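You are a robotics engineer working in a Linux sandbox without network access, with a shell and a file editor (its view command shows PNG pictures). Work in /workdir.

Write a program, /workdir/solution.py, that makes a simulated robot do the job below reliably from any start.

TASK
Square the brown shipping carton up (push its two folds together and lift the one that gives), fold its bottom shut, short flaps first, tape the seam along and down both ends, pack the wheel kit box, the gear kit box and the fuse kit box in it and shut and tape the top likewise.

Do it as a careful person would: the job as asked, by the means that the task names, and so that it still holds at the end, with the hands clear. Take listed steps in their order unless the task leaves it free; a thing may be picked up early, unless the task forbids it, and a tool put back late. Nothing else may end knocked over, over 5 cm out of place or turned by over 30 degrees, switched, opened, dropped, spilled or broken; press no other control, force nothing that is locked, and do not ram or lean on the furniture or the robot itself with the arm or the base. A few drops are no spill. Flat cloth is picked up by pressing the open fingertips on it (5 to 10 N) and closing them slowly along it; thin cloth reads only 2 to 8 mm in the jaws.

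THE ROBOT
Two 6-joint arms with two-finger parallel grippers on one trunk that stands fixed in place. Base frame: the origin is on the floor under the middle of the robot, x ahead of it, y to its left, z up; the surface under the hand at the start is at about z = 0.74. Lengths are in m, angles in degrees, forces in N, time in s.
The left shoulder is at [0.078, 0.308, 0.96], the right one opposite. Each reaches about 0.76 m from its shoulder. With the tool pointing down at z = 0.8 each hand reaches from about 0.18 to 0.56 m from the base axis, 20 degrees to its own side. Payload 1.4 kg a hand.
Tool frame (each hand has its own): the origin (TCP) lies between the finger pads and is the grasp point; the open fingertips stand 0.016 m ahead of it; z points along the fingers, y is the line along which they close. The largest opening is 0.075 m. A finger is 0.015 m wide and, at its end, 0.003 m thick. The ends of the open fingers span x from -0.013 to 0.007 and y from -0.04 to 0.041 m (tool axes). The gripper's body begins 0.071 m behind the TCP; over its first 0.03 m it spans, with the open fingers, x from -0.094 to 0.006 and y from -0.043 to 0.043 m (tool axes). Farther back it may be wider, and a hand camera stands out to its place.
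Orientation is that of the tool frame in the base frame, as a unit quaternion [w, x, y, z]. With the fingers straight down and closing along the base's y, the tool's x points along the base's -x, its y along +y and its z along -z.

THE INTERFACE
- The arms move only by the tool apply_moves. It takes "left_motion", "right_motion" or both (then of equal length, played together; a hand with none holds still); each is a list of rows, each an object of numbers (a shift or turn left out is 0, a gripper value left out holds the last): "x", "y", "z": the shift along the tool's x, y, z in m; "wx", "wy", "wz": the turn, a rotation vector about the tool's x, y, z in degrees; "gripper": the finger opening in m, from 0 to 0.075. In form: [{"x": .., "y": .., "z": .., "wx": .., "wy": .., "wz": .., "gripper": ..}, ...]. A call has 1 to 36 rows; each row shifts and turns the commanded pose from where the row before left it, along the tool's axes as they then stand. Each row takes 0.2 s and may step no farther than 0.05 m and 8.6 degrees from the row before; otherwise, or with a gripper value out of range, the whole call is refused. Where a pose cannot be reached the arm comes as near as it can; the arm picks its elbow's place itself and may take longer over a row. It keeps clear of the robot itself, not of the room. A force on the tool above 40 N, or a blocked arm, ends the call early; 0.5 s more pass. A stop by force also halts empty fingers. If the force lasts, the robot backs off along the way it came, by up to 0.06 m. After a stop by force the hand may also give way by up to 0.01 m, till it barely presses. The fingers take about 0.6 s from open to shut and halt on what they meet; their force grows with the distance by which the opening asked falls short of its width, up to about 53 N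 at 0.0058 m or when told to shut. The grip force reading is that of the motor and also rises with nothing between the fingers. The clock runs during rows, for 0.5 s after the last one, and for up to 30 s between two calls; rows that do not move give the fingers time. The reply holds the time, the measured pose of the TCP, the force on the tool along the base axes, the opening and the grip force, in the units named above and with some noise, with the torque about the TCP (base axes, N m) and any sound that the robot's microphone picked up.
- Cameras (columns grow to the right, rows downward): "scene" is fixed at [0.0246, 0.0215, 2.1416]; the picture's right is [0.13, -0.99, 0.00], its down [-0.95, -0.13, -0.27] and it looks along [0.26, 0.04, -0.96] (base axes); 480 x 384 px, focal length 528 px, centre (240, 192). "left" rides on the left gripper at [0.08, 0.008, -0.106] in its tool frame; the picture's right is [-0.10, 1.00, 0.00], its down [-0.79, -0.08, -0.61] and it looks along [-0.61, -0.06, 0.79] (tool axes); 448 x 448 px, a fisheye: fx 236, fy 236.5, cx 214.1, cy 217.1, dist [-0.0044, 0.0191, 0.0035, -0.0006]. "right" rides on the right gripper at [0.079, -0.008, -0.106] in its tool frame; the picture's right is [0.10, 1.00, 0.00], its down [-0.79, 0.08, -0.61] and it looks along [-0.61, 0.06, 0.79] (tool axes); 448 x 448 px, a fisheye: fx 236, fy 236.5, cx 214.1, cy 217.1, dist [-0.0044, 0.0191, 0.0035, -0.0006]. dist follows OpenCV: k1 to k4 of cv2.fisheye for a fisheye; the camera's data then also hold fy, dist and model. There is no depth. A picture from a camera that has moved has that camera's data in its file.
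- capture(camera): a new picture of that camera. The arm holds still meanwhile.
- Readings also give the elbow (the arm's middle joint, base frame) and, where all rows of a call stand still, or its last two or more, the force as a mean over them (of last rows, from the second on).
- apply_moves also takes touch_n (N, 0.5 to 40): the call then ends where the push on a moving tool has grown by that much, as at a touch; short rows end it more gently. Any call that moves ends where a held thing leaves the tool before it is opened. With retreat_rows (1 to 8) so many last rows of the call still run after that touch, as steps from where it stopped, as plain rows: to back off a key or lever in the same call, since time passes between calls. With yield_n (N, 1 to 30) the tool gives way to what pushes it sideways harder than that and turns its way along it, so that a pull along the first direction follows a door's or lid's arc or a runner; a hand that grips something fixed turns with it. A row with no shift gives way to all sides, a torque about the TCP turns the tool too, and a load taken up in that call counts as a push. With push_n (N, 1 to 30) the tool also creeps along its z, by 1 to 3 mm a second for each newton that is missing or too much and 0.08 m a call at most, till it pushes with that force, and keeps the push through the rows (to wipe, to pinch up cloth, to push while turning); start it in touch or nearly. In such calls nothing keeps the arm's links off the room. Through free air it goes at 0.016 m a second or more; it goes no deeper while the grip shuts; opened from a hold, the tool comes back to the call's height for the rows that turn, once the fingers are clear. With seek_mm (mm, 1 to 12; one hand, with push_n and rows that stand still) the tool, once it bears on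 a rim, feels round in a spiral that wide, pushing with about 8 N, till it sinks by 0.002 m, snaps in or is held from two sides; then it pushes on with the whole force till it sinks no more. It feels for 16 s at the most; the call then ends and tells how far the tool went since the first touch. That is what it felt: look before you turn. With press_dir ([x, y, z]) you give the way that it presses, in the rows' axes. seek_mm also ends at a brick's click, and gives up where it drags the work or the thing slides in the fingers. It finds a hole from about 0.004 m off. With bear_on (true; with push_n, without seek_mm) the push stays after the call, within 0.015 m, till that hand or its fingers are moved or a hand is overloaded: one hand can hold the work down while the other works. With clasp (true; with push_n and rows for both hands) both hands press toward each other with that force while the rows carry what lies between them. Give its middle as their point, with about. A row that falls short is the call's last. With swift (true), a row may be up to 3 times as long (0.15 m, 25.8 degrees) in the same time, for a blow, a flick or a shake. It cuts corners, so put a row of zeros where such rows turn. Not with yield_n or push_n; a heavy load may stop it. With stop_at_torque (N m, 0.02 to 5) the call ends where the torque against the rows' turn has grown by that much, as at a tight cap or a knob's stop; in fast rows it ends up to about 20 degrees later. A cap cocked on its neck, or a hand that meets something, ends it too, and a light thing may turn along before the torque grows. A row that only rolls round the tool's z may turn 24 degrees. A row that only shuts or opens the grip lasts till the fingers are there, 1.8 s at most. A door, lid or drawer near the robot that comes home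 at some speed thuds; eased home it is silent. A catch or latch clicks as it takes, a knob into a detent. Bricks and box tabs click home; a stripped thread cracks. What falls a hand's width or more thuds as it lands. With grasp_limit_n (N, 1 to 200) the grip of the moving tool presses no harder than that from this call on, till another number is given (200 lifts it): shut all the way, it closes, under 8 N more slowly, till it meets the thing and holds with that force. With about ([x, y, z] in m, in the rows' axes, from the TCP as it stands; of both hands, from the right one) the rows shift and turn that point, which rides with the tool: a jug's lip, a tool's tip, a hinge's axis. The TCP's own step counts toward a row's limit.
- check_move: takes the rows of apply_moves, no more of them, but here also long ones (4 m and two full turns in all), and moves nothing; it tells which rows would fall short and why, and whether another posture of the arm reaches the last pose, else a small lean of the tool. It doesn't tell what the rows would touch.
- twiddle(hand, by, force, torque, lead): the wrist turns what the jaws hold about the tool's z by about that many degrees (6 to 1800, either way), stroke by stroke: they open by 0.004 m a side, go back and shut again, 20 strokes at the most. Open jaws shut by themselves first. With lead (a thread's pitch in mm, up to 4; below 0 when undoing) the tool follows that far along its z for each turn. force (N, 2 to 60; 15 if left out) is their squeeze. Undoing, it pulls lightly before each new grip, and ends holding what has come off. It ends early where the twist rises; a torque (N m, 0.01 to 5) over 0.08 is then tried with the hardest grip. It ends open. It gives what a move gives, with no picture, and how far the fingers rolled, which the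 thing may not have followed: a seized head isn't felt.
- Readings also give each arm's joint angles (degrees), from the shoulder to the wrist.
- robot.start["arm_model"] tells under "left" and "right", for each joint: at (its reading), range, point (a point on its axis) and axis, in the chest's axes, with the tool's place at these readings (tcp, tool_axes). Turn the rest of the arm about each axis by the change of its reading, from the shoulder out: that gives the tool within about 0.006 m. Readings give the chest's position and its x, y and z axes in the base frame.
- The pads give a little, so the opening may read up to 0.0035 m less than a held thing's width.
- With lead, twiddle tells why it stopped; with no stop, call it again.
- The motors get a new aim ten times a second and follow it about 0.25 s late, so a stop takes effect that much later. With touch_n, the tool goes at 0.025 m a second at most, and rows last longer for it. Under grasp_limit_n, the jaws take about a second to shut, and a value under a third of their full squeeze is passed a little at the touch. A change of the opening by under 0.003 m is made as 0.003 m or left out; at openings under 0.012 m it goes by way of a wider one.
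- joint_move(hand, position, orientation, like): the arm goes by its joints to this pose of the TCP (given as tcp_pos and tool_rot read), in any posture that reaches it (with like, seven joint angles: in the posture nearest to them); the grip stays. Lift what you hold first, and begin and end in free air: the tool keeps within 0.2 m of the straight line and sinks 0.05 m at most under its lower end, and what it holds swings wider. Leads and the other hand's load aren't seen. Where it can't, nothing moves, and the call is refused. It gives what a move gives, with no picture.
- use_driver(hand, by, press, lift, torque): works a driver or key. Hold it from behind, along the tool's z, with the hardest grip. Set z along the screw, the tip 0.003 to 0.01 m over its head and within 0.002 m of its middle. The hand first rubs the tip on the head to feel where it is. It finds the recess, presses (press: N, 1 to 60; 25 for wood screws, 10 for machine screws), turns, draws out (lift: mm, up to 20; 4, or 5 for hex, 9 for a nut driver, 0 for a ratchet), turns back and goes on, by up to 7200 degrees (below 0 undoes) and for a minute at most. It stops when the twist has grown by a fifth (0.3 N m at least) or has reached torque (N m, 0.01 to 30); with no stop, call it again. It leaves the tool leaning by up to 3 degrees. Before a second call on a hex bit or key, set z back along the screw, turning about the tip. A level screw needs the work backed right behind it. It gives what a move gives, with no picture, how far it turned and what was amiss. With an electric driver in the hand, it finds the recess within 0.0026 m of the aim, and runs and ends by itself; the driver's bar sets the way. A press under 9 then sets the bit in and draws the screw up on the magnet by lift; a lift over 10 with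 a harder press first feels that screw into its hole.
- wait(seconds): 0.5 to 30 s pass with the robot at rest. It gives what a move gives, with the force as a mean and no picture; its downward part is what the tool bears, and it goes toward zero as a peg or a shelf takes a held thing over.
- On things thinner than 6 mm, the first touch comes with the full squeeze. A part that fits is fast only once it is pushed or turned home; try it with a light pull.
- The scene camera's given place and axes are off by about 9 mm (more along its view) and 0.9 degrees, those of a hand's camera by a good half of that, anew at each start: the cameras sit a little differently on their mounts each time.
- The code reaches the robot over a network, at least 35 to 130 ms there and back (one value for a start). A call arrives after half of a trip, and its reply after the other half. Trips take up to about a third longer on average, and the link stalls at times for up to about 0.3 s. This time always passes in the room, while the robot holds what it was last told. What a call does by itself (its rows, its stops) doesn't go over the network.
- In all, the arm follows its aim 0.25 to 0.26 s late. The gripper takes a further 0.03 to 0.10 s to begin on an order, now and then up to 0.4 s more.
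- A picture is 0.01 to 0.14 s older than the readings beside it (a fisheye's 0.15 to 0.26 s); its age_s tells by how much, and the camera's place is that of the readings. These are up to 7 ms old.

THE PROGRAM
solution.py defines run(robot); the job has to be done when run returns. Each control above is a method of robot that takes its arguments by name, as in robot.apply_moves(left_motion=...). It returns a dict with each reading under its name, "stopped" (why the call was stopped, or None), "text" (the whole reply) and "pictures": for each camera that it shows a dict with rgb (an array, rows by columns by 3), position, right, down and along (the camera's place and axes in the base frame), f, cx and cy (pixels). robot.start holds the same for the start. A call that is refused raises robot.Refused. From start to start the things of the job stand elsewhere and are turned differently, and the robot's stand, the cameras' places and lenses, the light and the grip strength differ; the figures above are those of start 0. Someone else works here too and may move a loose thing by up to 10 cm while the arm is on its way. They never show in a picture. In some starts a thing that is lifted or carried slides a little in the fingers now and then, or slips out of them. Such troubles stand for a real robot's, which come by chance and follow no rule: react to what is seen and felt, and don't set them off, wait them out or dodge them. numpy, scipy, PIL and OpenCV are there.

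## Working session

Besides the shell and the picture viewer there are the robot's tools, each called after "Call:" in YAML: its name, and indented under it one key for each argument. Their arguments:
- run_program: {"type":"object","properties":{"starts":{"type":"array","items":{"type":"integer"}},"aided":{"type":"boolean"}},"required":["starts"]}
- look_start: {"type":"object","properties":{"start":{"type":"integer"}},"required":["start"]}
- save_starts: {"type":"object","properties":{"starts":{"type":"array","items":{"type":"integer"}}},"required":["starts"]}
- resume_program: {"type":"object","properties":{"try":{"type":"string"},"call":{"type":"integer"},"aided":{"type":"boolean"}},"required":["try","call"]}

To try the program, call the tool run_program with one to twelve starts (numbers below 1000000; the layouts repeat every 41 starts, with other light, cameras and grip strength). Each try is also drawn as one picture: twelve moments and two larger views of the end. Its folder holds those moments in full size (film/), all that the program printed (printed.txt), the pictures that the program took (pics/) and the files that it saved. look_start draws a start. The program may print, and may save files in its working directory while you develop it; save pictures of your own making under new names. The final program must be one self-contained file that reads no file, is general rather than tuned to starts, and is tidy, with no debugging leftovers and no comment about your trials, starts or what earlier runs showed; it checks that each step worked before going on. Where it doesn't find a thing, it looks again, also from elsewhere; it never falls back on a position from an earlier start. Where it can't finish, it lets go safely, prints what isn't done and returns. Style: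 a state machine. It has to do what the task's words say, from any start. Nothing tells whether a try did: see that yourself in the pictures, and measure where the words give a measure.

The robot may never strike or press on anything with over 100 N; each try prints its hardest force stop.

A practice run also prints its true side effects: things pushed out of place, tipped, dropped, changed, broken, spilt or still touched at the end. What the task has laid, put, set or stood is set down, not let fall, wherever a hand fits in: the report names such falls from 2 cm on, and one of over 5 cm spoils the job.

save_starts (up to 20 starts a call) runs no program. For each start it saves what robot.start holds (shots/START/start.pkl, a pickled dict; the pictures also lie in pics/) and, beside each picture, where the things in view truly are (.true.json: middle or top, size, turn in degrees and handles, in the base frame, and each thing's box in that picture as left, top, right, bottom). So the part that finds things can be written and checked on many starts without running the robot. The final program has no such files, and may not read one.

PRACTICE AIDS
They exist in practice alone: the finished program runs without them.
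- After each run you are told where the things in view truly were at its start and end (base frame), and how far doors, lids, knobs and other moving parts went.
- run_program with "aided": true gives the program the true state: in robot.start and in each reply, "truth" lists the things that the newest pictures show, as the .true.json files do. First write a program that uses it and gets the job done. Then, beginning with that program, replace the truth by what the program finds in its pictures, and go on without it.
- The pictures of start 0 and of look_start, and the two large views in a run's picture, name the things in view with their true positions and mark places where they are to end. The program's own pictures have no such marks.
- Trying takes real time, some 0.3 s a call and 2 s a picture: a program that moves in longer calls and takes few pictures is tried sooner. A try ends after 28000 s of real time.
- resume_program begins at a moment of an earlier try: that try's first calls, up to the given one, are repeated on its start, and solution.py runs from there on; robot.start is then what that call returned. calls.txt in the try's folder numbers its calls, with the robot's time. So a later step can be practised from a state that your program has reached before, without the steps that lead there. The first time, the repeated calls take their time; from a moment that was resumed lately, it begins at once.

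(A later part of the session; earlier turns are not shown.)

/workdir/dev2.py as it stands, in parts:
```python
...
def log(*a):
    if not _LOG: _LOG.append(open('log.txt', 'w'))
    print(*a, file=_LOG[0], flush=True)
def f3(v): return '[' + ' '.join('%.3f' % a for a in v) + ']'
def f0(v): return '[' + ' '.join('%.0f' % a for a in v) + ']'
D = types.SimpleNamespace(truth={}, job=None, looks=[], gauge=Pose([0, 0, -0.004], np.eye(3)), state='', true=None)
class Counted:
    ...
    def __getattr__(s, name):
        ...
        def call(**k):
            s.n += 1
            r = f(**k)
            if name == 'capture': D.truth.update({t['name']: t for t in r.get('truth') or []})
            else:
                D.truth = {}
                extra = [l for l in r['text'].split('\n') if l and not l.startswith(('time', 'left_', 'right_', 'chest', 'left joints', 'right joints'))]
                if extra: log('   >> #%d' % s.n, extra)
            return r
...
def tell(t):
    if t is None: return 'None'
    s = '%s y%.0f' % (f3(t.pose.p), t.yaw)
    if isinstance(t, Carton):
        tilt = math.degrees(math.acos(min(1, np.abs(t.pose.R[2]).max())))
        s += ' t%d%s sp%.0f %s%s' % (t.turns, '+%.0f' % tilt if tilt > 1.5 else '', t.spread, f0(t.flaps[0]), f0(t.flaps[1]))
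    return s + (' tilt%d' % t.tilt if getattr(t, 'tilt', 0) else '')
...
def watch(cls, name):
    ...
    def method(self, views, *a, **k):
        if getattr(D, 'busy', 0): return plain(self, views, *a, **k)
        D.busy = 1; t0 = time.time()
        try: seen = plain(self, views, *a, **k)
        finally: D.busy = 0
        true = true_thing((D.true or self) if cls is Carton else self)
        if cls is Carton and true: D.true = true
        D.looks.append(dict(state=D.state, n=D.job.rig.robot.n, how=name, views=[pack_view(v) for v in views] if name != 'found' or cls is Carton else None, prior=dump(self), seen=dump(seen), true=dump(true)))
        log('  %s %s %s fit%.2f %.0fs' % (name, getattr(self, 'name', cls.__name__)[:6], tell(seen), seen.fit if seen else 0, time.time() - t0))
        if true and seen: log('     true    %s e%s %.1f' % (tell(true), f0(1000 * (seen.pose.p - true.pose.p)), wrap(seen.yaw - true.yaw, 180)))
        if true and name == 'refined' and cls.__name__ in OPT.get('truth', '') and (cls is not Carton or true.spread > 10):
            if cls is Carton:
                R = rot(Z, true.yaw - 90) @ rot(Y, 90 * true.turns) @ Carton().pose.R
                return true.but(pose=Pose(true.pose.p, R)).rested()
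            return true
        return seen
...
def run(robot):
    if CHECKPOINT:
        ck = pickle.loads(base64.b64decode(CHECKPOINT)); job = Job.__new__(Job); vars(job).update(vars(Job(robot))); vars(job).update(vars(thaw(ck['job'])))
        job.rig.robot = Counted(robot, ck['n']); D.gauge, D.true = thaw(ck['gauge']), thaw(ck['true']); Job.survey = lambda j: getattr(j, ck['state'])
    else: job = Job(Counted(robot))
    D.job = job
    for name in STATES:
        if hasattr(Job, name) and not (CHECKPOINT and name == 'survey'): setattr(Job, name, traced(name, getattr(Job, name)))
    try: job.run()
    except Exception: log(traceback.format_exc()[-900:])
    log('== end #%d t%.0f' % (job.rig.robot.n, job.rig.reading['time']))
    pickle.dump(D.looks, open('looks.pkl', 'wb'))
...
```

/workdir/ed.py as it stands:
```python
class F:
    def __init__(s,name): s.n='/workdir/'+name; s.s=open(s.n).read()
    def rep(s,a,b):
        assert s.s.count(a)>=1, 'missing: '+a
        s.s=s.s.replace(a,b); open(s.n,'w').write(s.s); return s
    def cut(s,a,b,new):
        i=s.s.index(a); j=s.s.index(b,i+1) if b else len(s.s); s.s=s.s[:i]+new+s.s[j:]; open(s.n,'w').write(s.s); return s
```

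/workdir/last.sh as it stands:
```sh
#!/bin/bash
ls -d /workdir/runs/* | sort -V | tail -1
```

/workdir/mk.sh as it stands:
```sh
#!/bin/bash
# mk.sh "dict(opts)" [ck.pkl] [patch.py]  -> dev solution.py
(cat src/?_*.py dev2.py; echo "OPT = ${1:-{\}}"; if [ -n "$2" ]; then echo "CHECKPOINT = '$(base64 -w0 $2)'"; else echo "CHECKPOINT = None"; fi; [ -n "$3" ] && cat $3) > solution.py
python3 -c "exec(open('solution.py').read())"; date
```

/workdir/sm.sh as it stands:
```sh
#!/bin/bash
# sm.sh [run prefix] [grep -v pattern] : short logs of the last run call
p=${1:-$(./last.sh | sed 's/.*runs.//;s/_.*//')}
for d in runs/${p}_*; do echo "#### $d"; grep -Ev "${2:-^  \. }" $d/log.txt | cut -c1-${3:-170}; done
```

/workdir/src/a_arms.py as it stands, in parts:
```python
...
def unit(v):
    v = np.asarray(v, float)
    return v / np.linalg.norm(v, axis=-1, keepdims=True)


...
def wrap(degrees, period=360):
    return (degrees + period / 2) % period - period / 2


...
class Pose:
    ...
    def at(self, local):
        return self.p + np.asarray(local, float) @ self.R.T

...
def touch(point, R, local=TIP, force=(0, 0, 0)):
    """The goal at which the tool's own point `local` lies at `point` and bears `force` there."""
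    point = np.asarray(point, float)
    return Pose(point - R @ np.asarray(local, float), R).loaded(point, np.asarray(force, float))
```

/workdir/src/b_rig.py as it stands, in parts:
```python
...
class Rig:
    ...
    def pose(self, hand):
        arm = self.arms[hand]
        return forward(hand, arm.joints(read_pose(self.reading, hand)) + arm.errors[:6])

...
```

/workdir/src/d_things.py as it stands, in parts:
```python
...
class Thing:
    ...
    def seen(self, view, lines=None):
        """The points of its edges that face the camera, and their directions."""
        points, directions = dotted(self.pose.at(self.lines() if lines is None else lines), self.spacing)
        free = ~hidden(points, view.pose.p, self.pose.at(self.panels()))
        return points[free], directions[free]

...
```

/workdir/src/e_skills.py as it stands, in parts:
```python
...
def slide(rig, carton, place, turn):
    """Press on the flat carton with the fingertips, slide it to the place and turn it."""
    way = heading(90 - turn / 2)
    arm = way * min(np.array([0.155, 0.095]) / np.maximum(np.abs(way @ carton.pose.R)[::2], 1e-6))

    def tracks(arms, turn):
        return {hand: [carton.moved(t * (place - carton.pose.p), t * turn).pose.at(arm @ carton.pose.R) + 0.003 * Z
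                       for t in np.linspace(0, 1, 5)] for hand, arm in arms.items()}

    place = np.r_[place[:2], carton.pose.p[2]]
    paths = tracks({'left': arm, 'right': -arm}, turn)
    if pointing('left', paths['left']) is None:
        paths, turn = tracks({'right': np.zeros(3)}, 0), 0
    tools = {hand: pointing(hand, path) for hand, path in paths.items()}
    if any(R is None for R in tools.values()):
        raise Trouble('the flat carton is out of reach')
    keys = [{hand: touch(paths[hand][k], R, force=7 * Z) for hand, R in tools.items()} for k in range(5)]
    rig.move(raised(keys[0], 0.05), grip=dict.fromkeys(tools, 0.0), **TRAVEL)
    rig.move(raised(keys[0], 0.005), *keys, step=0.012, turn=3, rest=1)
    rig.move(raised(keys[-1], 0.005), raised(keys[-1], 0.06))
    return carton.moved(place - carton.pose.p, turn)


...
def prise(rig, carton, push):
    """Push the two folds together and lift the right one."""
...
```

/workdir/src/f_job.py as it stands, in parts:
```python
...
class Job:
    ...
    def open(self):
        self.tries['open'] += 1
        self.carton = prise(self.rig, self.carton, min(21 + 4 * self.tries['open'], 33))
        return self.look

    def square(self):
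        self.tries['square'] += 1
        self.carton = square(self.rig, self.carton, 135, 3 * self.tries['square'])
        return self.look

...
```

```bash
cd /workdir && ./sm.sh
```

```text
#### runs/045_start2
== survey #0 t0
  found Carton [0.514 -0.365 0.742] y101 t0 sp2 [0 0 0 0][0 0 0 0] fit0.32 21s
     true    [0.519 -0.355 0.742] y102 t0 sp2 [0 0 -0 0][0 0 0 0] e[-5 -11 0] -1.3
  found Gun [0.579 -0.655 0.765] y6 fit0.37 4s
     true    [0.590 -0.645 0.765] y6 e[-11 -10 0] -0.1
  found wheel  [0.531 0.071 0.744] y88 fit0.39 2s
     true    [0.525 0.085 0.744] y-90 e[6 -14 0] -1.5
  found gear k [0.620 0.068 0.744] y89 fit0.37 2s
     true    [0.617 0.085 0.744] y-90 e[3 -17 0] -1.1
  found fuse k [0.443 0.073 0.744] y90 fit0.41 2s
     true    [0.437 0.085 0.744] y-90 e[6 -12 0] -0.4
  gauge [0.003 -0.001 -0.004] -1.3
  refined Carton [0.511 -0.365 0.742] y102 t0 sp2 [0 0 0 0][0 0 0 0] fit0.22 1s
     true    [0.513 -0.367 0.743] y101 t0 sp2 [0 0 -0 0][0 0 0 0] e[-3 2 -0] 0.7
== lay #27 t56
  refined Carton [0.386 -0.333 0.742] y78 t0 sp2 [0 0 0 0][0 0 0 0] fit0.15 1s
     true    [0.462 -0.355 0.742] y77 t0 sp2 [-0 0 0 -0][0 0 0 0] e[-76 21 0] 1.6
== lay #33 t70
  refined Carton [0.387 -0.329 0.742] y83 t0 sp2 [0 0 0 0][0 0 0 0] fit0.22 1s
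     true    [0.463 -0.339 0.742] y84 t0 sp2 [0 0 -0 -0][0 0 0 0] e[-76 10 0] -0.3
== lay #39 t81
  refined Carton [0.390 -0.327 0.742] y85 t0 sp2 [0 0 0 0][0 0 0 0] fit0.23 1s
     true    [0.465 -0.336 0.742] y85 t0 sp2 [0 0 -0 -0][0 0 0 0] e[-75 9 0] -0.0
== lay #45 t92
  refined Carton [0.390 -0.327 0.742] y85 t0 sp2 [0 0 0 0][0 0 0 0] fit0.24 1s
     true    [0.466 -0.335 0.742] y85 t0 sp2 [0 0 -0 0][0 0 0 0] e[-76 7 0] 0.1
== open #51 t104
   peek prise:9 [0.465 -0.340 0.742] y88 t0 sp2 [-0 0 -0 -0][0 0 0 0]
   peek prise:10 [0.467 -0.334 0.763] y89 t0 sp18 [1 1 -0 -0][0 0 0 0]
   peek prise:11 [0.479 -0.240 0.815] y88 t0+2 sp108 [2 -0 4 0][0 0 0 0]
  refined Carton [0.401 -0.314 0.793] y86 t0 sp45 [0 0 0 0][0 0 0 0] fit0.18 1s
     true    [0.473 -0.317 0.792] y87 t0 sp45 [1 -0 1 0][0 0 0 0] e[-72 4 0] -0.9
== square #63 t127
^^^^^^^^^^^^^
  File "solution.py", line 793, in square
    rig.move(raised(away, 0.006), foot.key(left=block(48, 0, 0.012), right=fork(first, 0).shifted(-0.012 * Y)),
    ~~~~~~~~^^^^^^^^^^^^^^^^^^^^^^^^^^^^^^^^^^^^^^^^^^^^^^^^^^^^^^^^^^^^^^^^^^^^^^^^^^^^^^^^^^^^^^^^^^^^^^^^^^^
             *(foot.key(left=block(48, 3), right=fork(a)) for a in np.linspace(first, 105, 7)), step=0.012)
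             ^^^^^^^^^^^^^^^^^^^^^^^^^^^^^^^^^^^^^^^^^^^^^^^^^^^^^^^^^^^^^^^^^^^^^^^^^^^^^^^^^^^^^^^^^^^^^^
  File "solution.py", line 269, in move
    plans = {hand: self.arms[hand].orders(goals + goals[-1:] * rest) for hand, goals in path.items()}
                   ~~~~~~~~~~~~~~~~~~~~~~^^^^^^^^^^^^^^^^^^^^^^^^^^^
  File "solution.py", line 209, in orders
    raise Trouble('the %s hand cannot reach %s' % (self.hand, np.round(goal.p, 2)))
<run_path>.Trouble: the left hand cannot reach [ 0.48 -0.14  0.75]

== end #64 t131
#### runs/045_start28
== survey #0 t0
  found Carton [0.451 -0.199 0.742] y-95 t0 sp2 [0 0 0 0][0 0 0 0] fit0.32 20s
     true    [0.448 -0.202 0.742] y-95 t0 sp2 [0 0 -0 0][0 0 -0 0] e[2 2 0] -0.0
  found Gun [0.487 -0.619 0.765] y22 fit0.46 4s
     true    [0.483 -0.621 0.765] y20 e[4 2 0] 2.3
  found wheel  [0.476 0.088 0.744] y91 fit0.39 2s
     true    [0.475 0.085 0.744] y-90 e[1 3 0] 0.9
  found gear k [0.567 0.087 0.744] y90 fit0.41 2s
     true    [0.567 0.085 0.744] y-90 e[0 2 0] -0.2
  found fuse k [0.388 0.088 0.744] y90 fit0.39 1s
     true    [0.387 0.085 0.744] y-90 e[1 3 0] 0.2
  gauge [0.001 0.000 -0.004] 0.2
  refined Carton [0.446 -0.190 0.742] y-94 t0 sp2 [0 0 0 0][0 0 0 0] fit0.30 1s
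     true    [0.450 -0.199 0.742] y-94 t0 sp2 [0 0 -0 0][0 0 -0 0] e[-4 9 0] 0.6
== lay #27 t55
  refined Carton [0.400 -0.261 0.742] y-135 t0 sp2 [0 0 0 0][0 0 0 0] fit0.28 1s
     true    [0.405 -0.266 0.743] y-134 t0 sp2 [0 0 -0 0][0 0 -0 0] e[-5 5 -0] -0.5
== lay #33 t68
  refined Carton [0.393 -0.273 0.742] y-165 t0 sp2 [0 0 0 0][0 0 0 0] fit0.26 1s
     true    [0.396 -0.275 0.743] y-164 t0 sp2 [0 0 -0 0][0 0 -0 0] e[-4 2 -0] -1.1
== lay #39 t80
  refined Carton [0.387 -0.270 0.742] y166 t0 sp2 [0 0 0 0][0 0 0 0] fit0.22 1s
     true    [0.395 -0.272 0.743] y170 t0 sp2 [0 0 -0 0][0 0 -0 0] e[-8 2 -0] -3.3
== lay #45 t92
  refined Carton [0.396 -0.270 0.742] y138 t0 sp2 [0 0 0 0][0 0 0 0] fit0.22 1s
     true    [0.402 -0.273 0.743] y140 t0 sp2 [0 0 -0 0][0 0 -0 -0] e[-6 3 -0] -2.4
== lay #51 t106
  refined Carton [0.402 -0.272 0.742] y101 t0 sp2 [0 0 0 0][0 0 0 0] fit0.30 1s
     true    [0.408 -0.273 0.743] y102 t0 sp2 [0 0 -0 0][0 0 -0 -0] e[-6 1 -0] -0.7
== lay #57 t118
  refined Carton [0.400 -0.292 0.742] y89 t0 sp2 [0 0 0 0][0 0 0 0] fit0.44 1s
     true    [0.405 -0.296 0.743] y90 t0 sp2 [0 0 -0 0][0 0 -0 0] e[-5 4 -0] -0.7
== open #63 t130
   peek prise:9 [0.404 -0.300 0.743] y90 t0 sp2 [0 0 -0 0][0 0 -0 0]
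   peek prise:10 [0.406 -0.295 0.764] y91 t0 sp19 [0 0 0 0][0 0 -0 0]
   peek prise:11 [0.406 -0.198 0.815] y91 t0 sp108 [0 0 0 0][0 0 -0 0]
  refined Carton [0.405 -0.276 0.793] y89 t0 sp45 [0 0 0 0][0 0 0 0] fit0.39 1s
     true    [0.406 -0.276 0.793] y91 t0 sp45 [0 0 0 0][0 0 -0 0] e[-1 0 -0] -1.5
== square #75 t154
   peek square:12 [0.404 -0.192 0.813] y90 t0 sp106 [0 0 0 0][0 0 -0 0]
   peek square:16 [0.398 -0.169 0.793] y90 t0 sp135 [0 0 0 0][0 0 -0 0]
  refined Carton [0.401 -0.224 0.814] y89 t0 sp90 [0 0 0 0][0 0 -0 0] fit0.21 1s
     true    [0.401 -0.225 0.815] y91 t0 sp88 [0 0 0 0][0 0 -0 0] e[0 0 -1] -1.8
== tumble #87 t180
  refined Carton [0.361 -0.117 0.863] y90 t1 sp88 [0 0 0 0][0 0 -0 0] fit0.20 1s
     true    [0.362 -0.130 0.862] y90 t1 sp88 [0 0 0 0][0 1 -0 0] e[-0 13 1] -0.5
== fold_short #96 t199
== end #96 t199
#### runs/045_start32
== survey #0 t0
  found Carton [0.417 -0.237 0.742] y89 t0 sp2 [0 0 0 0][0 0 0 0] fit0.31 21s
     true    [0.425 -0.235 0.742] y90 t0 sp2 [0 0 -0 0][0 0 0 0] e[-8 -2 0] -1.0
  found Gun [0.421 -0.521 0.765] y11 fit0.47 4s
     true    [0.430 -0.520 0.765] y10 e[-9 -1 0] 0.6
  found wheel  [0.422 0.181 0.744] y89 fit0.44 2s
     true    [0.425 0.185 0.744] y-90 e[-3 -4 0] -0.6
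  found gear k [0.513 0.179 0.744] y89 fit0.46 2s
     true    [0.517 0.185 0.744] y-90 e[-4 -6 0] -0.6
  found fuse k [0.333 0.182 0.744] y90 fit0.42 1s
     true    [0.337 0.185 0.744] y-90 e[-4 -3 0] -0.4
  gauge [-0.006 0.001 -0.004] -0.6
  refined Carton [0.409 -0.236 0.742] y88 t0 sp2 [0 0 0 0][0 0 0 0] fit0.29 1s
     true    [0.417 -0.238 0.742] y89 t0 sp2 [0 0 -0 0][0 0 0 0] e[-8 2 0] -1.1
== lay #27 t56
  refined Carton [0.403 -0.220 0.742] y89 t0 sp2 [0 0 0 0][0 0 0 0] fit0.28 1s
     true    [0.408 -0.220 0.743] y89 t0 sp2 [0 0 -0 0][0 0 0 0] e[-5 -0 -0] -0.7
== lay #33 t68
  refined Carton [0.400 -0.214 0.742] y90 t0 sp2 [0 0 0 0][0 0 0 0] fit0.28 1s
     true    [0.405 -0.215 0.743] y90 t0 sp2 [0 0 -0 0][0 0 0 0] e[-5 0 -0] -0.6
== open #39 t80
   peek prise:9 [0.404 -0.222 0.743] y91 t0 sp2 [0 0 -0 0][0 0 0 0]
   peek prise:10 [0.404 -0.218 0.763] y91 t0 sp17 [0 0 -0 0][0 0 0 0]
   peek prise:11 [0.409 -0.119 0.817] y90 t0+2 sp108 [0 0 -0 0][0 0 -0 0]
  refined Carton [0.410 -0.193 0.793] y90 t0 sp45 [0 0 0 0][0 0 0 0] fit0.32 1s
     true    [0.410 -0.196 0.793] y90 t0 sp46 [0 0 -0 0][0 0 -0 0] e[-0 3 -1] -0.3
== square #51 t104
   peek square:12 [0.408 -0.113 0.813] y90 t0 sp108 [0 0 -0 0][0 0 -0 0]
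   peek square:16 [0.407 -0.084 0.793] y90 t0 sp135 [0 0 -0 0][0 0 -0 0]
  refined Carton [0.405 -0.142 0.814] y90 t0 sp90 [0 0 -0 0][0 0 -0 0] fit0.25 1s
     true    [0.407 -0.141 0.815] y90 t0 sp88 [0 0 -0 0][0 0 -0 0] e[-2 -1 -1] -0.5
== tumble #63 t130
  refined Carton [0.381 -0.046 0.863] y94 t1 sp88 [0 0 -0 0][0 0 -0 0] fit0.20 1s
     true    [0.381 -0.046 0.862] y94 t1 sp85 [0 0 -0 0][-0 1 0 1] e[-1 0 1] 0.4
== fold_short #72 t149
== end #72 t149
#### runs/045_start6
== survey #0 t0
  found Carton [0.372 -0.195 0.742] y106 t0 sp2 [0 0 0 0][0 0 0 0] fit0.37 20s
     true    [0.367 -0.202 0.742] y103 t0 sp2 [0 0 -0 0][0 0 0 0] e[5 7 0] 2.2
  found Gun [0.407 -0.478 0.765] y3 fit0.43 4s
     true    [0.389 -0.488 0.765] y-1 e[18 10 0] 3.6
  found wheel  [0.365 0.243 0.744] y92 fit0.45 2s
     true    [0.375 0.235 0.744] y-90 e[-10 8 0] 1.8
  found gear k [0.457 0.246 0.744] y92 fit0.52 2s
     true    [0.467 0.235 0.744] y-90 e[-10 11 0] 2.2
  found fuse k [0.277 0.240 0.744] y92 fit0.45 2s
     true    [0.287 0.235 0.744] y-90 e[-10 5 0] 1.9
  gauge [-0.002 -0.005 -0.004] 1.9
  refined Carton [0.372 -0.193 0.742] y106 t0 sp2 [0 0 0 0][0 0 0 0] fit0.37 1s
     true    [0.372 -0.195 0.742] y105 t0 sp2 [0 0 -0 0][0 0 0 0] e[0 2 0] 0.1
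== lay #27 t55
  refined Carton [0.383 -0.154 0.742] y91 t0 sp2 [0 0 0 0][0 0 0 0] fit0.35 1s
     true    [0.387 -0.158 0.742] y91 t0 sp2 [0 0 -0 0][0 0 0 0] e[-4 4 0] -0.3
== open #33 t67
   >> #35 ['stops so far: 1, the hardest at 40 N', 'stopped in row 13 (left hand): the force on the tool passed its limit at 40 N (the readings are from after the stop); 
, 6), hands(0, push), step=0.01, rest=2)
    ~~~~~~~~^^^^^^^^^^^^^^^^^^^^^^^^^^^^^^^^^^^^^^^^^^^^^^^^^^^^^^^^^^^^^^^^^^^^^^^^^^^^^^^^^^^^^^^^^^^^^^^^^^^^^^^
  File "solution.py", line 279, in move
    self.send(dict(zip(plans, zip(*rows[first:first + size]))), options)
    ~~~~~~~~~^^^^^^^^^^^^^^^^^^^^^^^^^^^^^^^^^^^^^^^^^^^^^^^^^^^^^^^^^^^
  File "solution.py", line 1257, in _send
    try: _send0(g, orders, options)
         ~~~~~~^^^^^^^^^^^^^^^^^^^^
  File "solution.py", line 290, in send
    self.call('apply_moves', orders, **motion, **options)
    ~~~~~~~~~^^^^^^^^^^^^^^^^^^^^^^^^^^^^^^^^^^^^^^^^^^^^
  File "solution.py", line 246, in call
    raise Trouble(self.reading['stopped'] or 'an arm fell short')
<run_path>.Trouble: stopped in row 13 (left hand): the force on the tool passed its limit at 40 N (the readings are from after the stop); the commanded pose is now the me

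== end #35 t74
```

```bash
cd /workdir
grep -E "slide:(1[89]|2)" runs/045_start2/log.txt | head -14 | cut -c5-110; grep -E "slide:(20)" runs/045_start32/log.txt | head -2| cut -c5-110; for s in 6 32 2 28; do grep -E "prise:(9|10) [lr]" runs/045_start$s/log.txt| cut -c5-110; done; sed -n '/^def slide/,/^def ridge/p' src/e_skills.py | grep -n rig.move
```

```text
#29 slide:18 l p[0.425 -0.156 0.745] e[13 3 -1] er[-1 -2 2] F[7 -4 3] ff[0 0 7] g0
#29 slide:18 r p[0.403 -0.483 0.747] e[23 -14 1] er[-3 -5 0] F[6 -3 4] ff[0 0 7] g0
#30 slide:19 l p[0.416 -0.159 0.804] e[4 -0 -2] er[-0 -1 1] F[-2 1 -3] ff[0 0 0] g0
#30 slide:19 r p[0.382 -0.471 0.804] e[3 -2 -1] er[-0 -1 0] F[-0 1 -2] ff[0 0 0] g0
#35 slide:18 l p[0.381 -0.168 0.749] e[2 -9 4] er[-2 -1 -0] F[4 -6 8] ff[0 0 7] g0
#35 slide:18 r p[0.389 -0.483 0.749] e[-23 -14 4] er[-3 5 -0] F[-8 -1 11] ff[0 0 7] g0
#36 slide:19 l p[0.380 -0.165 0.804] e[1 -6 -1] er[-1 0 -0] F[-0 2 -2] ff[0 0 0] g0
#36 slide:19 r p[0.413 -0.472 0.805] e[2 -3 -1] er[-1 0 -0] F[-1 0 -2] ff[0 0 0] g0
#41 slide:18 l p[0.394 -0.170 0.749] e[7 -11 4] er[-2 -1 -0] F[5 -8 6] ff[0 0 7] g0
#41 slide:18 r p[0.379 -0.481 0.749] e[-26 -12 4] er[-2 5 -0] F[-9 -1 12] ff[0 0 7] g0
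#42 slide:19 l p[0.387 -0.159 0.802] e[0 -0 -3] er[-0 -0 -0] F[-1 1 -3] ff[0 0 0] g0
#42 slide:19 r p[0.406 -0.473 0.804] e[2 -4 -1] er[-1 0 -0] F[0 -0 -3] ff[0 0 0] g0
#47 slide:18 l p[0.394 -0.166 0.749] e[5 -7 4] er[-2 -1 -0] F[4 -7 8] ff[0 0 7] g0
#47 slide:18 r p[0.382 -0.478 0.749] e[-21 -9 4] er[-2 4 -0] F[-8 -0 12] ff[0 0 7] g0
#35 prise:9 l p[0.383 0.026 0.739] e[3 -8 3] er[-2 -0 -0] F[2 -2 -1] ff[-0 25 5] g0
#35 prise:9 r p[0.380 -0.354 0.738] e[-7 -10 2] er[-2 1 -0] F[0 -1 0] ff[0 -25 3] g0
#41 prise:9 l p[0.399 -0.030 0.733] e[-1 -3 -3] er[1 -0 -0] F[-5 27 -0] ff[0 25 5] g0
#41 prise:9 r p[0.397 -0.422 0.738] e[-3 -18 2] er[-5 0 -0] F[1 -32 10] ff[-0 -25 3] g0
#43 prise:10 l p[0.398 -0.033 0.735] e[-2 -6 -1] er[1 0 -0] F[1 16 6] ff[0 20 5] g0
#43 prise:10 r p[0.399 -0.410 0.778] e[-0 -11 5] er[-4 1 -0] F[-0 -19 0] ff[-0 -20 -2] g0
#53 prise:9 l p[0.396 -0.145 0.733] e[-9 -5 -3] er[1 0 -0] F[-7 31 2] ff[2 25 5] g0
#53 prise:9 r p[0.375 -0.536 0.740] e[0 -19 4] er[-5 -0 -0] F[-2 -31 10] ff[-2 -25 3] g0
#55 prise:10 l p[0.393 -0.147 0.736] e[-12 -7 0] er[1 1 -1] F[6 12 6] ff[2 20 5] g0
#55 prise:10 r p[0.383 -0.522 0.779] e[7 -11 7] er[-4 -0 0] F[-1 -18 1] ff[-2 -20 -2] g0
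#65 prise:9 l p[0.395 -0.107 0.732] e[-8 -3 -4] er[1 0 -0] F[-2 26 -0] ff[0 25 5] g0
#65 prise:9 r p[0.398 -0.503 0.741] e[1 -21 5] er[-5 -1 -0] F[-1 -32 9] ff[-0 -25 3] g0
#67 prise:10 l p[0.394 -0.110 0.733] e[-9 -6 -3] er[1 0 -1] F[-3 18 5] ff[0 20 5] g0
#67 prise:10 r p[0.403 -0.489 0.782] e[6 -13 9] er[-4 -1 -0] F[-1 -18 1] ff[-0 -20 -2] g0
18:    rig.move(raised(keys[0], 0.05), grip=dict.fromkeys(tools, 0.0), **TRAVEL)
19:    rig.move(raised(keys[0], 0.005), *keys, step=0.012, turn=3, rest=1)
20:    rig.move(raised(keys[-1], 0.005), raised(keys[-1], 0.06))
```

```bash
cd /workdir && python3 - <<'E'
from ed import F
f=F('src/e_skills.py')
f.rep("pose.at(arm @ carton.pose.R) + 0.003 * Z","pose.at(arm @ carton.pose.R) + 0.004 * Z")
f.rep("""    keys = [{hand: touch(paths[hand][k], R, force=7 * Z) for hand, R in tools.items()} for k in range(5)]
""","""    drags = {hand: np.vstack([np.zeros(3), -2.8 * unit(np.diff(path, axis=0) + 1e-9)]) for hand, path in paths.items()}
    keys = [{hand: touch(paths[hand][k], R, force=5.5 * Z + drags[hand][k]) for hand, R in tools.items()} for k in range(5)]
""")
f=F('src/f_job.py')
f.rep("min(21 + 4 * self.tries['open'], 33)","min(16 + 4 * self.tries['open'], 28)").rep("135, 3 * self.tries['square']","135, 6 * self.tries['square']")
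f=F('dev2.py')
f.rep("log(traceback.format_exc()[-900:])","log('!!', [(x.name, x.lineno) for x in traceback.extract_tb(sys.exc_info()[2])][2:], repr(sys.exc_info()[1])[:200])")
f.rep("""        log('  %s %s %s fit%.2f %.0fs' % (name, getattr(self, 'name', cls.__name__)[:6], tell(seen), seen.fit if seen else 0, time.time() - t0))
        if true and seen: log('     true    %s e%s %.1f' % (tell(true), f0(1000 * (seen.pose.p - true.pose.p)), wrap(seen.yaw - true.yaw, 180)))
""","""        err = ''
        if true and seen:
            err = ' e%s %.0f' % (f0(1000 * (seen.pose.p - true.pose.p)[:2]), wrap(seen.yaw - true.yaw, 180))
            if cls is Carton and true.spread > 10: err += ' s%.0f f%s' % (seen.spread - true.spread, f0((seen.flaps - true.flaps)[true.turns // 2]))
        log('  %s %s %s%s fit%.2f' % (name[0], getattr(self, 'name', cls.__name__)[:3], tell(true) if true else '?' + tell(seen), err, seen.fit if seen else 0))
""")
f.rep("""        s += ' t%d%s sp%.0f %s%s' % (t.turns, '+%.0f' % tilt if tilt > 1.5 else '', t.spread, f0(t.flaps[0]), f0(t.flaps[1]))""","""        s += ' t%d%s sp%.0f ' % (t.turns, '+%.0f' % tilt if tilt > 1.5 else '', t.spread) + ''.join(f0(f) if np.abs(f).max() > 2.5 else '-' for f in t.flaps)""")
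f.rep("def f0(v): return '[' + ' '.join('%.0f' % a for a in v) + ']'","def f0(v): return '[' + ' '.join('%d' % round(a) for a in v) + ']'")
f.rep("log('   >> #%d' % s.n, extra)","log('   >> #%d' % s.n, ' | '.join(extra)[:200].replace('heard: ', '').replace('rip, ', 'r'))")
E
./mk.sh "dict(truth='Carton', stop='job.rig.robot.n>260 or job.taped', peek='overfold_short:8\$|hold_shut:2|tape:(7|13|14)\$')" runs/045_start32/ck_72.pkl; sed -n '/^def overfold_short/,/^class Poker/p' src/e_skills.py | grep -n rig.move;  sed -n '/^def tape/,/^def grasp_of/p' src/e_skills.py | grep -n rig.move | cut -c1-40
```

```text
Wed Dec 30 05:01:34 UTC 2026
8:    rig.move(both(0.01, 0.1), grip=dict.fromkeys(HANDS, 0.055), **TRAVEL)
9:    rig.move(both(0.02, 0.07), both(0.045, 0.045, 1, 1), both(0.058, 0, 0, 4), both(0.048, -0.035, -1, 4, lean=27),
12:    rig.move(both(0.045, -0.035, lean=27), both(0.058, 0), both(0.045, 0.05), both(0.01, 0.11), step=0.015)
5:    rig.move(roll(-0.18, 0.15, 90), ar
6:    rig.move(roll(-end - 0.03, 0.07, 1
7:    rig.move(roll(-end, 0.005, 100), r
10:    rig.move(straddle(site, 0.03))
11:    rig.move(press(-0.024, 0.04), gri
12:    rig.move(press(0.018, 0.02), pres
13:    rig.move(roll(0.04, top, 60, 0, 8
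14:    rig.move(roll(0.115, top, 30, 0, 
16:    rig.move(roll(end + 0.04, 0, 55),
17:    rig.move(roll(end + 0.04, 0.12, 5
```

Call:
resume_program:
  try: "runs/045_start32"
  call: 72
  aided: true

```text
start 32: the program crashed; ended at 149 s after 0 calls; force stops 0; side effects: none; picture: runs/046_start32/film.png
truly, at the start (base frame, m): brown shipping carton middle [0.425, -0.16, 0.742], turned -90.0 degrees; wheel kit box middle [0.425, 0.185, 0.765], turned -90.0 degrees; brown shipping carton inside top [0.38, -0.16, 0.818], turned -90.0 degrees; gear kit box middle [0.517, 0.185, 0.768], turned -90.0 degrees; fuse kit box middle [0.337, 0.185, 0.762], turned -90.0 degrees; oak board middle [0.35, 0.44, 0.865], turned -90.0 degrees; battery lead middle [0.444, 0.623, 0.854], turned -90.0 degrees; brown shipping carton back wall middle [0.425, -0.31, 0.751], turned to 178.0 degrees (shut 90.0, open 0.0); battery lead middle [0.48, 0.623, 0.854], turned -90.0 degrees; brown shipping carton back bottom flap middle [0.336, -0.31, 0.751], turned to 0.0 degrees (shut 90.0, open 0.0); sanding block middle [0.51, 0.4, 0.865], turned -90.0 degrees; brown shipping carton back top flap middle [0.514, -0.31, 0.751], turned to 0.0 degrees (shut 90.0, open 0.0); brown shipping carton front bottom flap middle [0.336, -0.16, 0.742], turned to 0.0 degrees (shut 90.0, open 0.0); brown shipping carton left wall middle [0.425, -0.125, 0.748], turned to 2.0 degrees (shut 90.0, open 0.0); brown shipping carton left bottom flap middle [0.34, -0.125, 0.748], turned to 0.0 degrees (shut 90.0, open 0.0); brown shipping carton front top flap middle [0.514, -0.16, 0.742], turned to 0.0 degrees (shut 90.0, open 0.0)
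truly, at the end (base frame, m): brown shipping carton middle [0.311, -0.043, 0.866], turned -85.0 degrees; wheel kit box middle [0.425, 0.185, 0.765], turned -90.0 degrees; brown shipping carton inside top [0.387, -0.037, 0.911], turned -85.0 degrees; gear kit box middle [0.517, 0.185, 0.768], turned -90.0 degrees; fuse kit box middle [0.337, 0.185, 0.762], turned -90.0 degrees; brown shipping carton right bottom flap middle [0.396, -0.155, 0.951], turned to -0.0 degrees (shut 90.0, open 0.0); brown shipping carton left bottom flap middle [0.379, 0.068, 0.951], turned to 0.0 degrees (shut 90.0, open 0.0); brown shipping carton front bottom flap middle [0.311, -0.043, 0.955], turned to 0.0 degrees (shut 90.0, open 0.0); brown shipping carton right wall middle [0.396, -0.155, 0.866], turned to 85.2 degrees (shut 90.0, open 0.0); brown shipping carton left wall middle [0.379, 0.068, 0.866], turned to 85.2 degrees (shut 90.0, open 0.0); brown shipping carton back bottom flap middle [0.464, -0.043, 0.955], turned to 0.0 degrees (shut 90.0, open 0.0); brown shipping carton back wall middle [0.464, -0.043, 0.866], turned to 94.8 degrees (shut 90.0, open 0.0); brown shipping carton right top flap middle [0.396, -0.155, 0.782], turned to 0.0 degrees (shut 90.0, open 0.0); brown shipping carton left top flap middle [0.379, 0.068, 0.782], turned to -0.0 degrees (shut 90.0, open 0.0); brown shipping carton front top flap middle [0.311, -0.043, 0.778], turned to 0.7 degrees (shut 90.0, open 0.0); brown shipping carton back top flap middle [0.464, -0.043, 0.778], turned to 0.7 degrees (shut 90.0, open 0.0)
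truly, parts that move: brown shipping carton back wall turns from 90 (shut) to 0 (open) degrees: 178 at the start, 45 to 178 on the way, 94.8 at the end; brown shipping carton back bottom flap turns from 90 (shut) to 0 (open) degrees: 0 at the start, 0 to 0 on the way, 0 at the end; brown shipping carton back top flap turns from 90 (shut) to 0 (open) degrees: 0 at the start, 0 to 0.7 on the way, 0.7 at the end; brown shipping carton front bottom flap turns from 90 (shut) to 0 (open) degrees: 0 at the start, 0 to 0 on the way, 0 at the end; brown shipping carton left wall turns from 90 (shut) to 0 (open) degrees: 2 at the start, 2 to 135 on the way, 85.2 at the end; brown shipping carton left bottom flap turns from 90 (shut) to 0 (open) degrees: 0 at the start, 0 to 0 on the way, 0 at the end; brown shipping carton front top flap turns from 90 (shut) to 0 (open) degrees: 0 at the start, 0 to 0.7 on the way, 0.7 at the end; brown shipping carton left top flap turns from 90 (shut) to 0 (open) degrees: 0 at the start, 0 to 0 on the way, -0 at the end
Traceback (most recent call last):
  File "solution.py", line 1367, in run
    ck = pickle.loads(base64.b64decode(CHECKPOINT)); job = Job.__new__(Job); vars(job).update(vars(Job(robot))); vars(job).update(vars(thaw(ck['job'])))
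                                                                                                   ~~~^^^^^^^
  File "solution.py", line 1078, in __init__
    self.rig, self.tries = Rig(robot), collections.Counter()
                           ~~~^^^^^^^
  File "solution.py", line 226, in __init__
    self.arms = {hand: Arm(hand, robot.start) for hand in HANDS}
                       ~~~^^^^^^^^^^^^^^^^^^^
  File "solution.py", line 191, in __init__
    self.mount = read_pose(start, hand).inverse() @ picture_pose(start['pictures'][hand])
                                                                 ~~~~~~~~~~~~~~~~~^^^^^^
KeyError: 'left'
```

```bash
cd /workdir && ./sm.sh
```

```text
#### runs/046_start32grep: runs/046_start32/log.txt: No such file or directory
```

```bash
cd /workdir; ls; wc -l src/*.py dev2.py; cat mk.sh sm.sh; cat dev2.py
```

```text
build.sh
camlib.py
core.py
dev.py
dev2.py
dry.py
dry2.py
ed.py
ends.sh
exp
geo.py
geo2.py
geo3.py
gl.sh
kin.py
last.sh
lg.sh
lib.py
lib0.py
lib1.py
mk.sh
old
pics
runs
shots
sm.sh
solution.py
src
start0
starts.py
t_anchor.py
t_ba.py
t_cal.py
t_cal2.py
t_camerr.py
t_clasp.py
t_design.py
t_edge.py
t_find.py
t_fit.py
t_gauge.py
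t_gun.py
t_hist.py
t_scan.py
t_stiff.py
t_table.py
tools_view.py
v
vp.sh
  170 src/a_arms.py
  141 src/b_rig.py
  122 src/c_calib.py
  265 src/d_things.py
  361 src/e_skills.py
  167 src/f_job.py
  151 dev2.py
 1377 total
#!/bin/bash
# mk.sh "dict(opts)" [ck.pkl] [patch.py]  -> dev solution.py
(cat src/?_*.py dev2.py; echo "OPT = ${1:-{\}}"; if [ -n "$2" ]; then echo "CHECKPOINT = '$(base64 -w0 $2)'"; else echo "CHECKPOINT = None"; fi; [ -n "$3" ] && cat $3) > solution.py
python3 -c "exec(open('solution.py').read())"; date
#!/bin/bash
# sm.sh [run prefix] [grep -v pattern] : short logs of the last run call
p=${1:-$(./last.sh | sed 's/.*runs.//;s/_.*//')}
for d in runs/${p}_*; do echo "#### $d"; grep -Ev "${2:-^  \. }" $d/log.txt | cut -c1-${3:-170}; done

# ---------------------------------------------------------------- development only
import pickle, base64, time, traceback, sys, types
_LOG = []
def log(*a):
    if not _LOG: _LOG.append(open('log.txt', 'w'))
    print(*a, file=_LOG[0], flush=True)
def f3(v): return '[' + ' '.join('%.3f' % a for a in v) + ']'
def f0(v): return '[' + ' '.join('%d' % round(a) for a in v) + ']'
D = types.SimpleNamespace(truth={}, job=None, looks=[], gauge=Pose([0, 0, -0.004], np.eye(3)), state='', true=None)
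class Counted:
    def __init__(s, robot, n=0):
        s.robot, s.n, s.start, s.Refused = robot, n, robot.start, robot.Refused
    def __getattr__(s, name):
        f = getattr(s.robot, name)
        def call(**k):
            s.n += 1
            r = f(**k)
            if name == 'capture': D.truth.update({t['name']: t for t in r.get('truth') or []})
            else:
                D.truth = {}
                extra = [l for l in r['text'].split('\n') if l and not l.startswith(('time', 'left_', 'right_', 'chest', 'left joints', 'right joints'))]
                if extra: log('   >> #%d' % s.n, ' | '.join(extra)[:200].replace('heard: ', '').replace('rip, ', 'r'))
            return r
        return call
def caller():
    f = sys._getframe(2)
    while f.f_code.co_name in ('move', 'send', '_send'): f = f.f_back
    return '%s:%d' % (f.f_code.co_name, f.f_lineno - f.f_code.co_firstlineno)
_send0 = Rig.send
def _send(g, orders, options):
    try: _send0(g, orders, options)
    finally:
        for h in orders:
            P, G = g.pose(h), orders[h][-1].goal
            log('  . #%d %s %s p%s e%s er%s F%s ff%s g%.0f' % (g.robot.n, caller(), h[0], f3(P.at(TIP)), f0((P.at(TIP) - G.at(TIP)) * 1000), f0(rotvec(P.R @ G.R.T)), f0(g.reading[h + '_force']), f0(G.wrench[:3]), 1000 * g.width(h)))
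    if re.match(OPT.get('peek', '$'), caller()): peek(caller())
Rig.send = _send
NAMES = ('left', 'back', 'right', 'front')
def true_carton(prior):
    T = {k.replace('brown shipping carton', '').strip(): t for k, t in D.truth.items() if 'carton' in k}
    c = prior.but(flaps=prior.flaps.copy()); known = np.zeros((2, 4), bool)
    for w, n in enumerate(NAMES):
        if n + ' wall' in T: c.spread = 180 - T[n + ' wall']['now'] if n == 'back' else T[n + ' wall']['now']
        for e, m in enumerate(('bottom', 'top')):
            if '%s %s flap' % (n, m) in T: c.flaps[e, w] = T['%s %s flap' % (n, m)]['now']; known[e, w] = True
    A, B = [], []
    for w, n in enumerate(NAMES):
        t = T.get('' if n == 'front' else n + ' wall')
        if t: A.append(c.wall(w).mean(0)); B.append(t['centre'])
        for e, m in enumerate(('bottom', 'top')):
            t = T.get('%s %s flap' % (n, m))
            if t: A += [c.flap(e, w).mean(0), c.flap(e, w)[:2].mean(0)]; B += [t['centre'], t['pivot']]
    if len(A) < 4: return None
    A, B = np.array(A), D.gauge.at(np.array(B)); R = Rotation.align_vectors(B - B.mean(0), A - A.mean(0))[0].as_matrix()
    return c.but(pose=Pose(B.mean(0) - R @ A.mean(0), R), known=known)
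def true_thing(thing):
    if isinstance(thing, Carton): return true_carton(thing)
    t = D.truth.get('red tape gun' if isinstance(thing, Gun) else thing.name)
    if not t: return None
    p = np.array(t['centre']) - (0 if isinstance(thing, Gun) else thing.size[2] / 2) * Z
    return thing.but(pose=D.gauge @ Pose(p, rot(Z, t['yaw'])), tilt=t['tilt'])
def tell(t):
    if t is None: return 'None'
    s = '%s y%.0f' % (f3(t.pose.p), t.yaw)
    if isinstance(t, Carton):
        tilt = math.degrees(math.acos(min(1, np.abs(t.pose.R[2]).max())))
        s += ' t%d%s sp%.0f ' % (t.turns, '+%.0f' % tilt if tilt > 1.5 else '', t.spread) + ''.join(f0(f) if np.abs(f).max() > 2.5 else '-' for f in t.flaps)
    return s + (' tilt%d' % t.tilt if getattr(t, 'tilt', 0) else '')
def peek(tag):
    D.job.rig.robot.capture(camera='scene'); t = true_carton(D.true or D.job.carton); D.true = t or D.true
    log('   peek', tag, tell(t))
def pack_view(v):
    return dict(png=cv2.imencode('.png', v.rgb)[1].tobytes(), hand=v.hand, q=v.q, p=v.pose.p, R=v.pose.R, focal=v.focal, centre=v.centre, lens=v.lens)
def dump(t): return t and dict(vars(t), pose=(t.pose.p, t.pose.R), cls=type(t).__name__)
def watch(cls, name):
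    plain = getattr(cls, name)
    def method(self, views, *a, **k):
        if getattr(D, 'busy', 0): return plain(self, views, *a, **k)
        D.busy = 1; t0 = time.time()
        try: seen = plain(self, views, *a, **k)
        finally: D.busy = 0
        true = true_thing((D.true or self) if cls is Carton else self)
        if cls is Carton and true: D.true = true
        D.looks.append(dict(state=D.state, n=D.job.rig.robot.n, how=name, views=[pack_view(v) for v in views] if name != 'found' or cls is Carton else None, prior=dump(self), seen=dump(seen), true=dump(true)))
        err = ''
        if true and seen:
            err = ' e%s %.0f' % (f0(1000 * (seen.pose.p - true.pose.p)[:2]), wrap(seen.yaw - true.yaw, 180))
            if cls is Carton and true.spread > 10: err += ' s%.0f f%s' % (seen.spread - true.spread, f0((seen.flaps - true.flaps)[true.turns // 2]))
        log('  %s %s %s%s fit%.2f' % (name[0], getattr(self, 'name', cls.__name__)[:3], tell(true) if true else '?' + tell(seen), err, seen.fit if seen else 0))
        if true and name == 'refined' and cls.__name__ in OPT.get('truth', '') and (cls is not Carton or true.spread > 10):
            if cls is Carton:
                R = rot(Z, true.yaw - 90) @ rot(Y, 90 * true.turns) @ Carton().pose.R
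                return true.but(pose=Pose(true.pose.p, R)).rested()
            return true
        return seen
    setattr(cls, name, method)
for _c in (Carton, Gun, Kit):
    for _n in ('found', 'refined'): watch(_c, _n)
_view0 = Rig.view
def _view(g, hand):
    v = _view0(g, hand)
    if D.state == 'survey': D.early = {**getattr(D, 'early', {}), **D.truth}; D.truth = dict(D.early)
    return v
Rig.view = _view
def gauge(job):
    P = [(t.pose.p, s.pose.p) for s in job.kits + [job.carton] * 3 for t in [true_thing(s)] if t and np.linalg.norm(t.pose.p - s.pose.p) < 0.04]
    if len(P) < 4: return
    A, B = (np.array(P)[:, k, :2] @ [1, 1j] for k in (0, 1)); w = np.angle(np.vdot(A - A.mean(), B - B.mean())); t = B.mean() - np.exp(1j * w) * A.mean()
    D.gauge = Pose([t.real, t.imag, -0.004], rot(Z, math.degrees(w))); log('  gauge %s %.1f' % (f3(D.gauge.p), math.degrees(w)))
def freeze(o):
    if isinstance(o, Pose): return ('#P', o.p, o.R, o.wrench)
    if isinstance(o, Order): return ('#O', [freeze(x) for x in o])
    if isinstance(o, (Thing, Arm, Rig, Job)): return ('#C', type(o).__name__, {k: freeze(v) for k, v in vars(o).items() if k not in ('robot', 'views')})
    if type(o) is dict: return {k: freeze(v) for k, v in o.items() if k not in ('pictures', 'truth')}
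    if type(o) is list: return [freeze(x) for x in o]
    return o
def thaw(o):
    if type(o) is tuple and o and type(o[0]) is str:
        if o[0] == '#P': return Pose(*o[1:])
        if o[0] == '#O': return Order(*thaw(o[1]))
        if o[0] == '#C':
            c = globals()[o[1]]; x = c.__new__(c); vars(x).update(thaw(o[2])); return x
    if type(o) is dict: return {k: thaw(v) for k, v in o.items()}
    if type(o) is list: return [thaw(x) for x in o]
    return o
def traced(name, f):
    @functools.wraps(f)
    def state(job):
        D.state = name; n = job.rig.robot.n
        if name not in ('look', 'decide'): log('== %s #%d t%.0f' % (name, n, job.rig.reading['time']))
        if name == 'decide' or name == 'look':
            pickle.dump(dict(job=freeze(job), n=n, state=name, gauge=freeze(D.gauge), true=freeze(D.true)), open('ck_%d.pkl' % n, 'wb'))
        if eval(OPT.get('stop', '0'), globals(), dict(job=job, state=name)): return None
        out = f(job)
        if name == 'survey': gauge(job)
        return out
    return state
def run(robot):
    if CHECKPOINT:
        ck = pickle.loads(base64.b64decode(CHECKPOINT)); job = Job.__new__(Job); vars(job).update(vars(Job(robot))); vars(job).update(vars(thaw(ck['job'])))
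        job.rig.robot = Counted(robot, ck['n']); D.gauge, D.true = thaw(ck['gauge']), thaw(ck['true']); Job.survey = lambda j: getattr(j, ck['state'])
    else: job = Job(Counted(robot))
    D.job = job
    for name in STATES:
        if hasattr(Job, name) and not (CHECKPOINT and name == 'survey'): setattr(Job, name, traced(name, getattr(Job, name)))
    try: job.run()
    except Exception: log('!!', [(x.name, x.lineno) for x in traceback.extract_tb(sys.exc_info()[2])][2:], repr(sys.exc_info()[1])[:200])
    log('== end #%d t%.0f' % (job.rig.robot.n, job.rig.reading['time']))
    pickle.dump(D.looks, open('looks.pkl', 'wb'))
STATES = 'survey look decide lay open square tumble pack fold_short fold_long tape finish recover give_up'.split()
```

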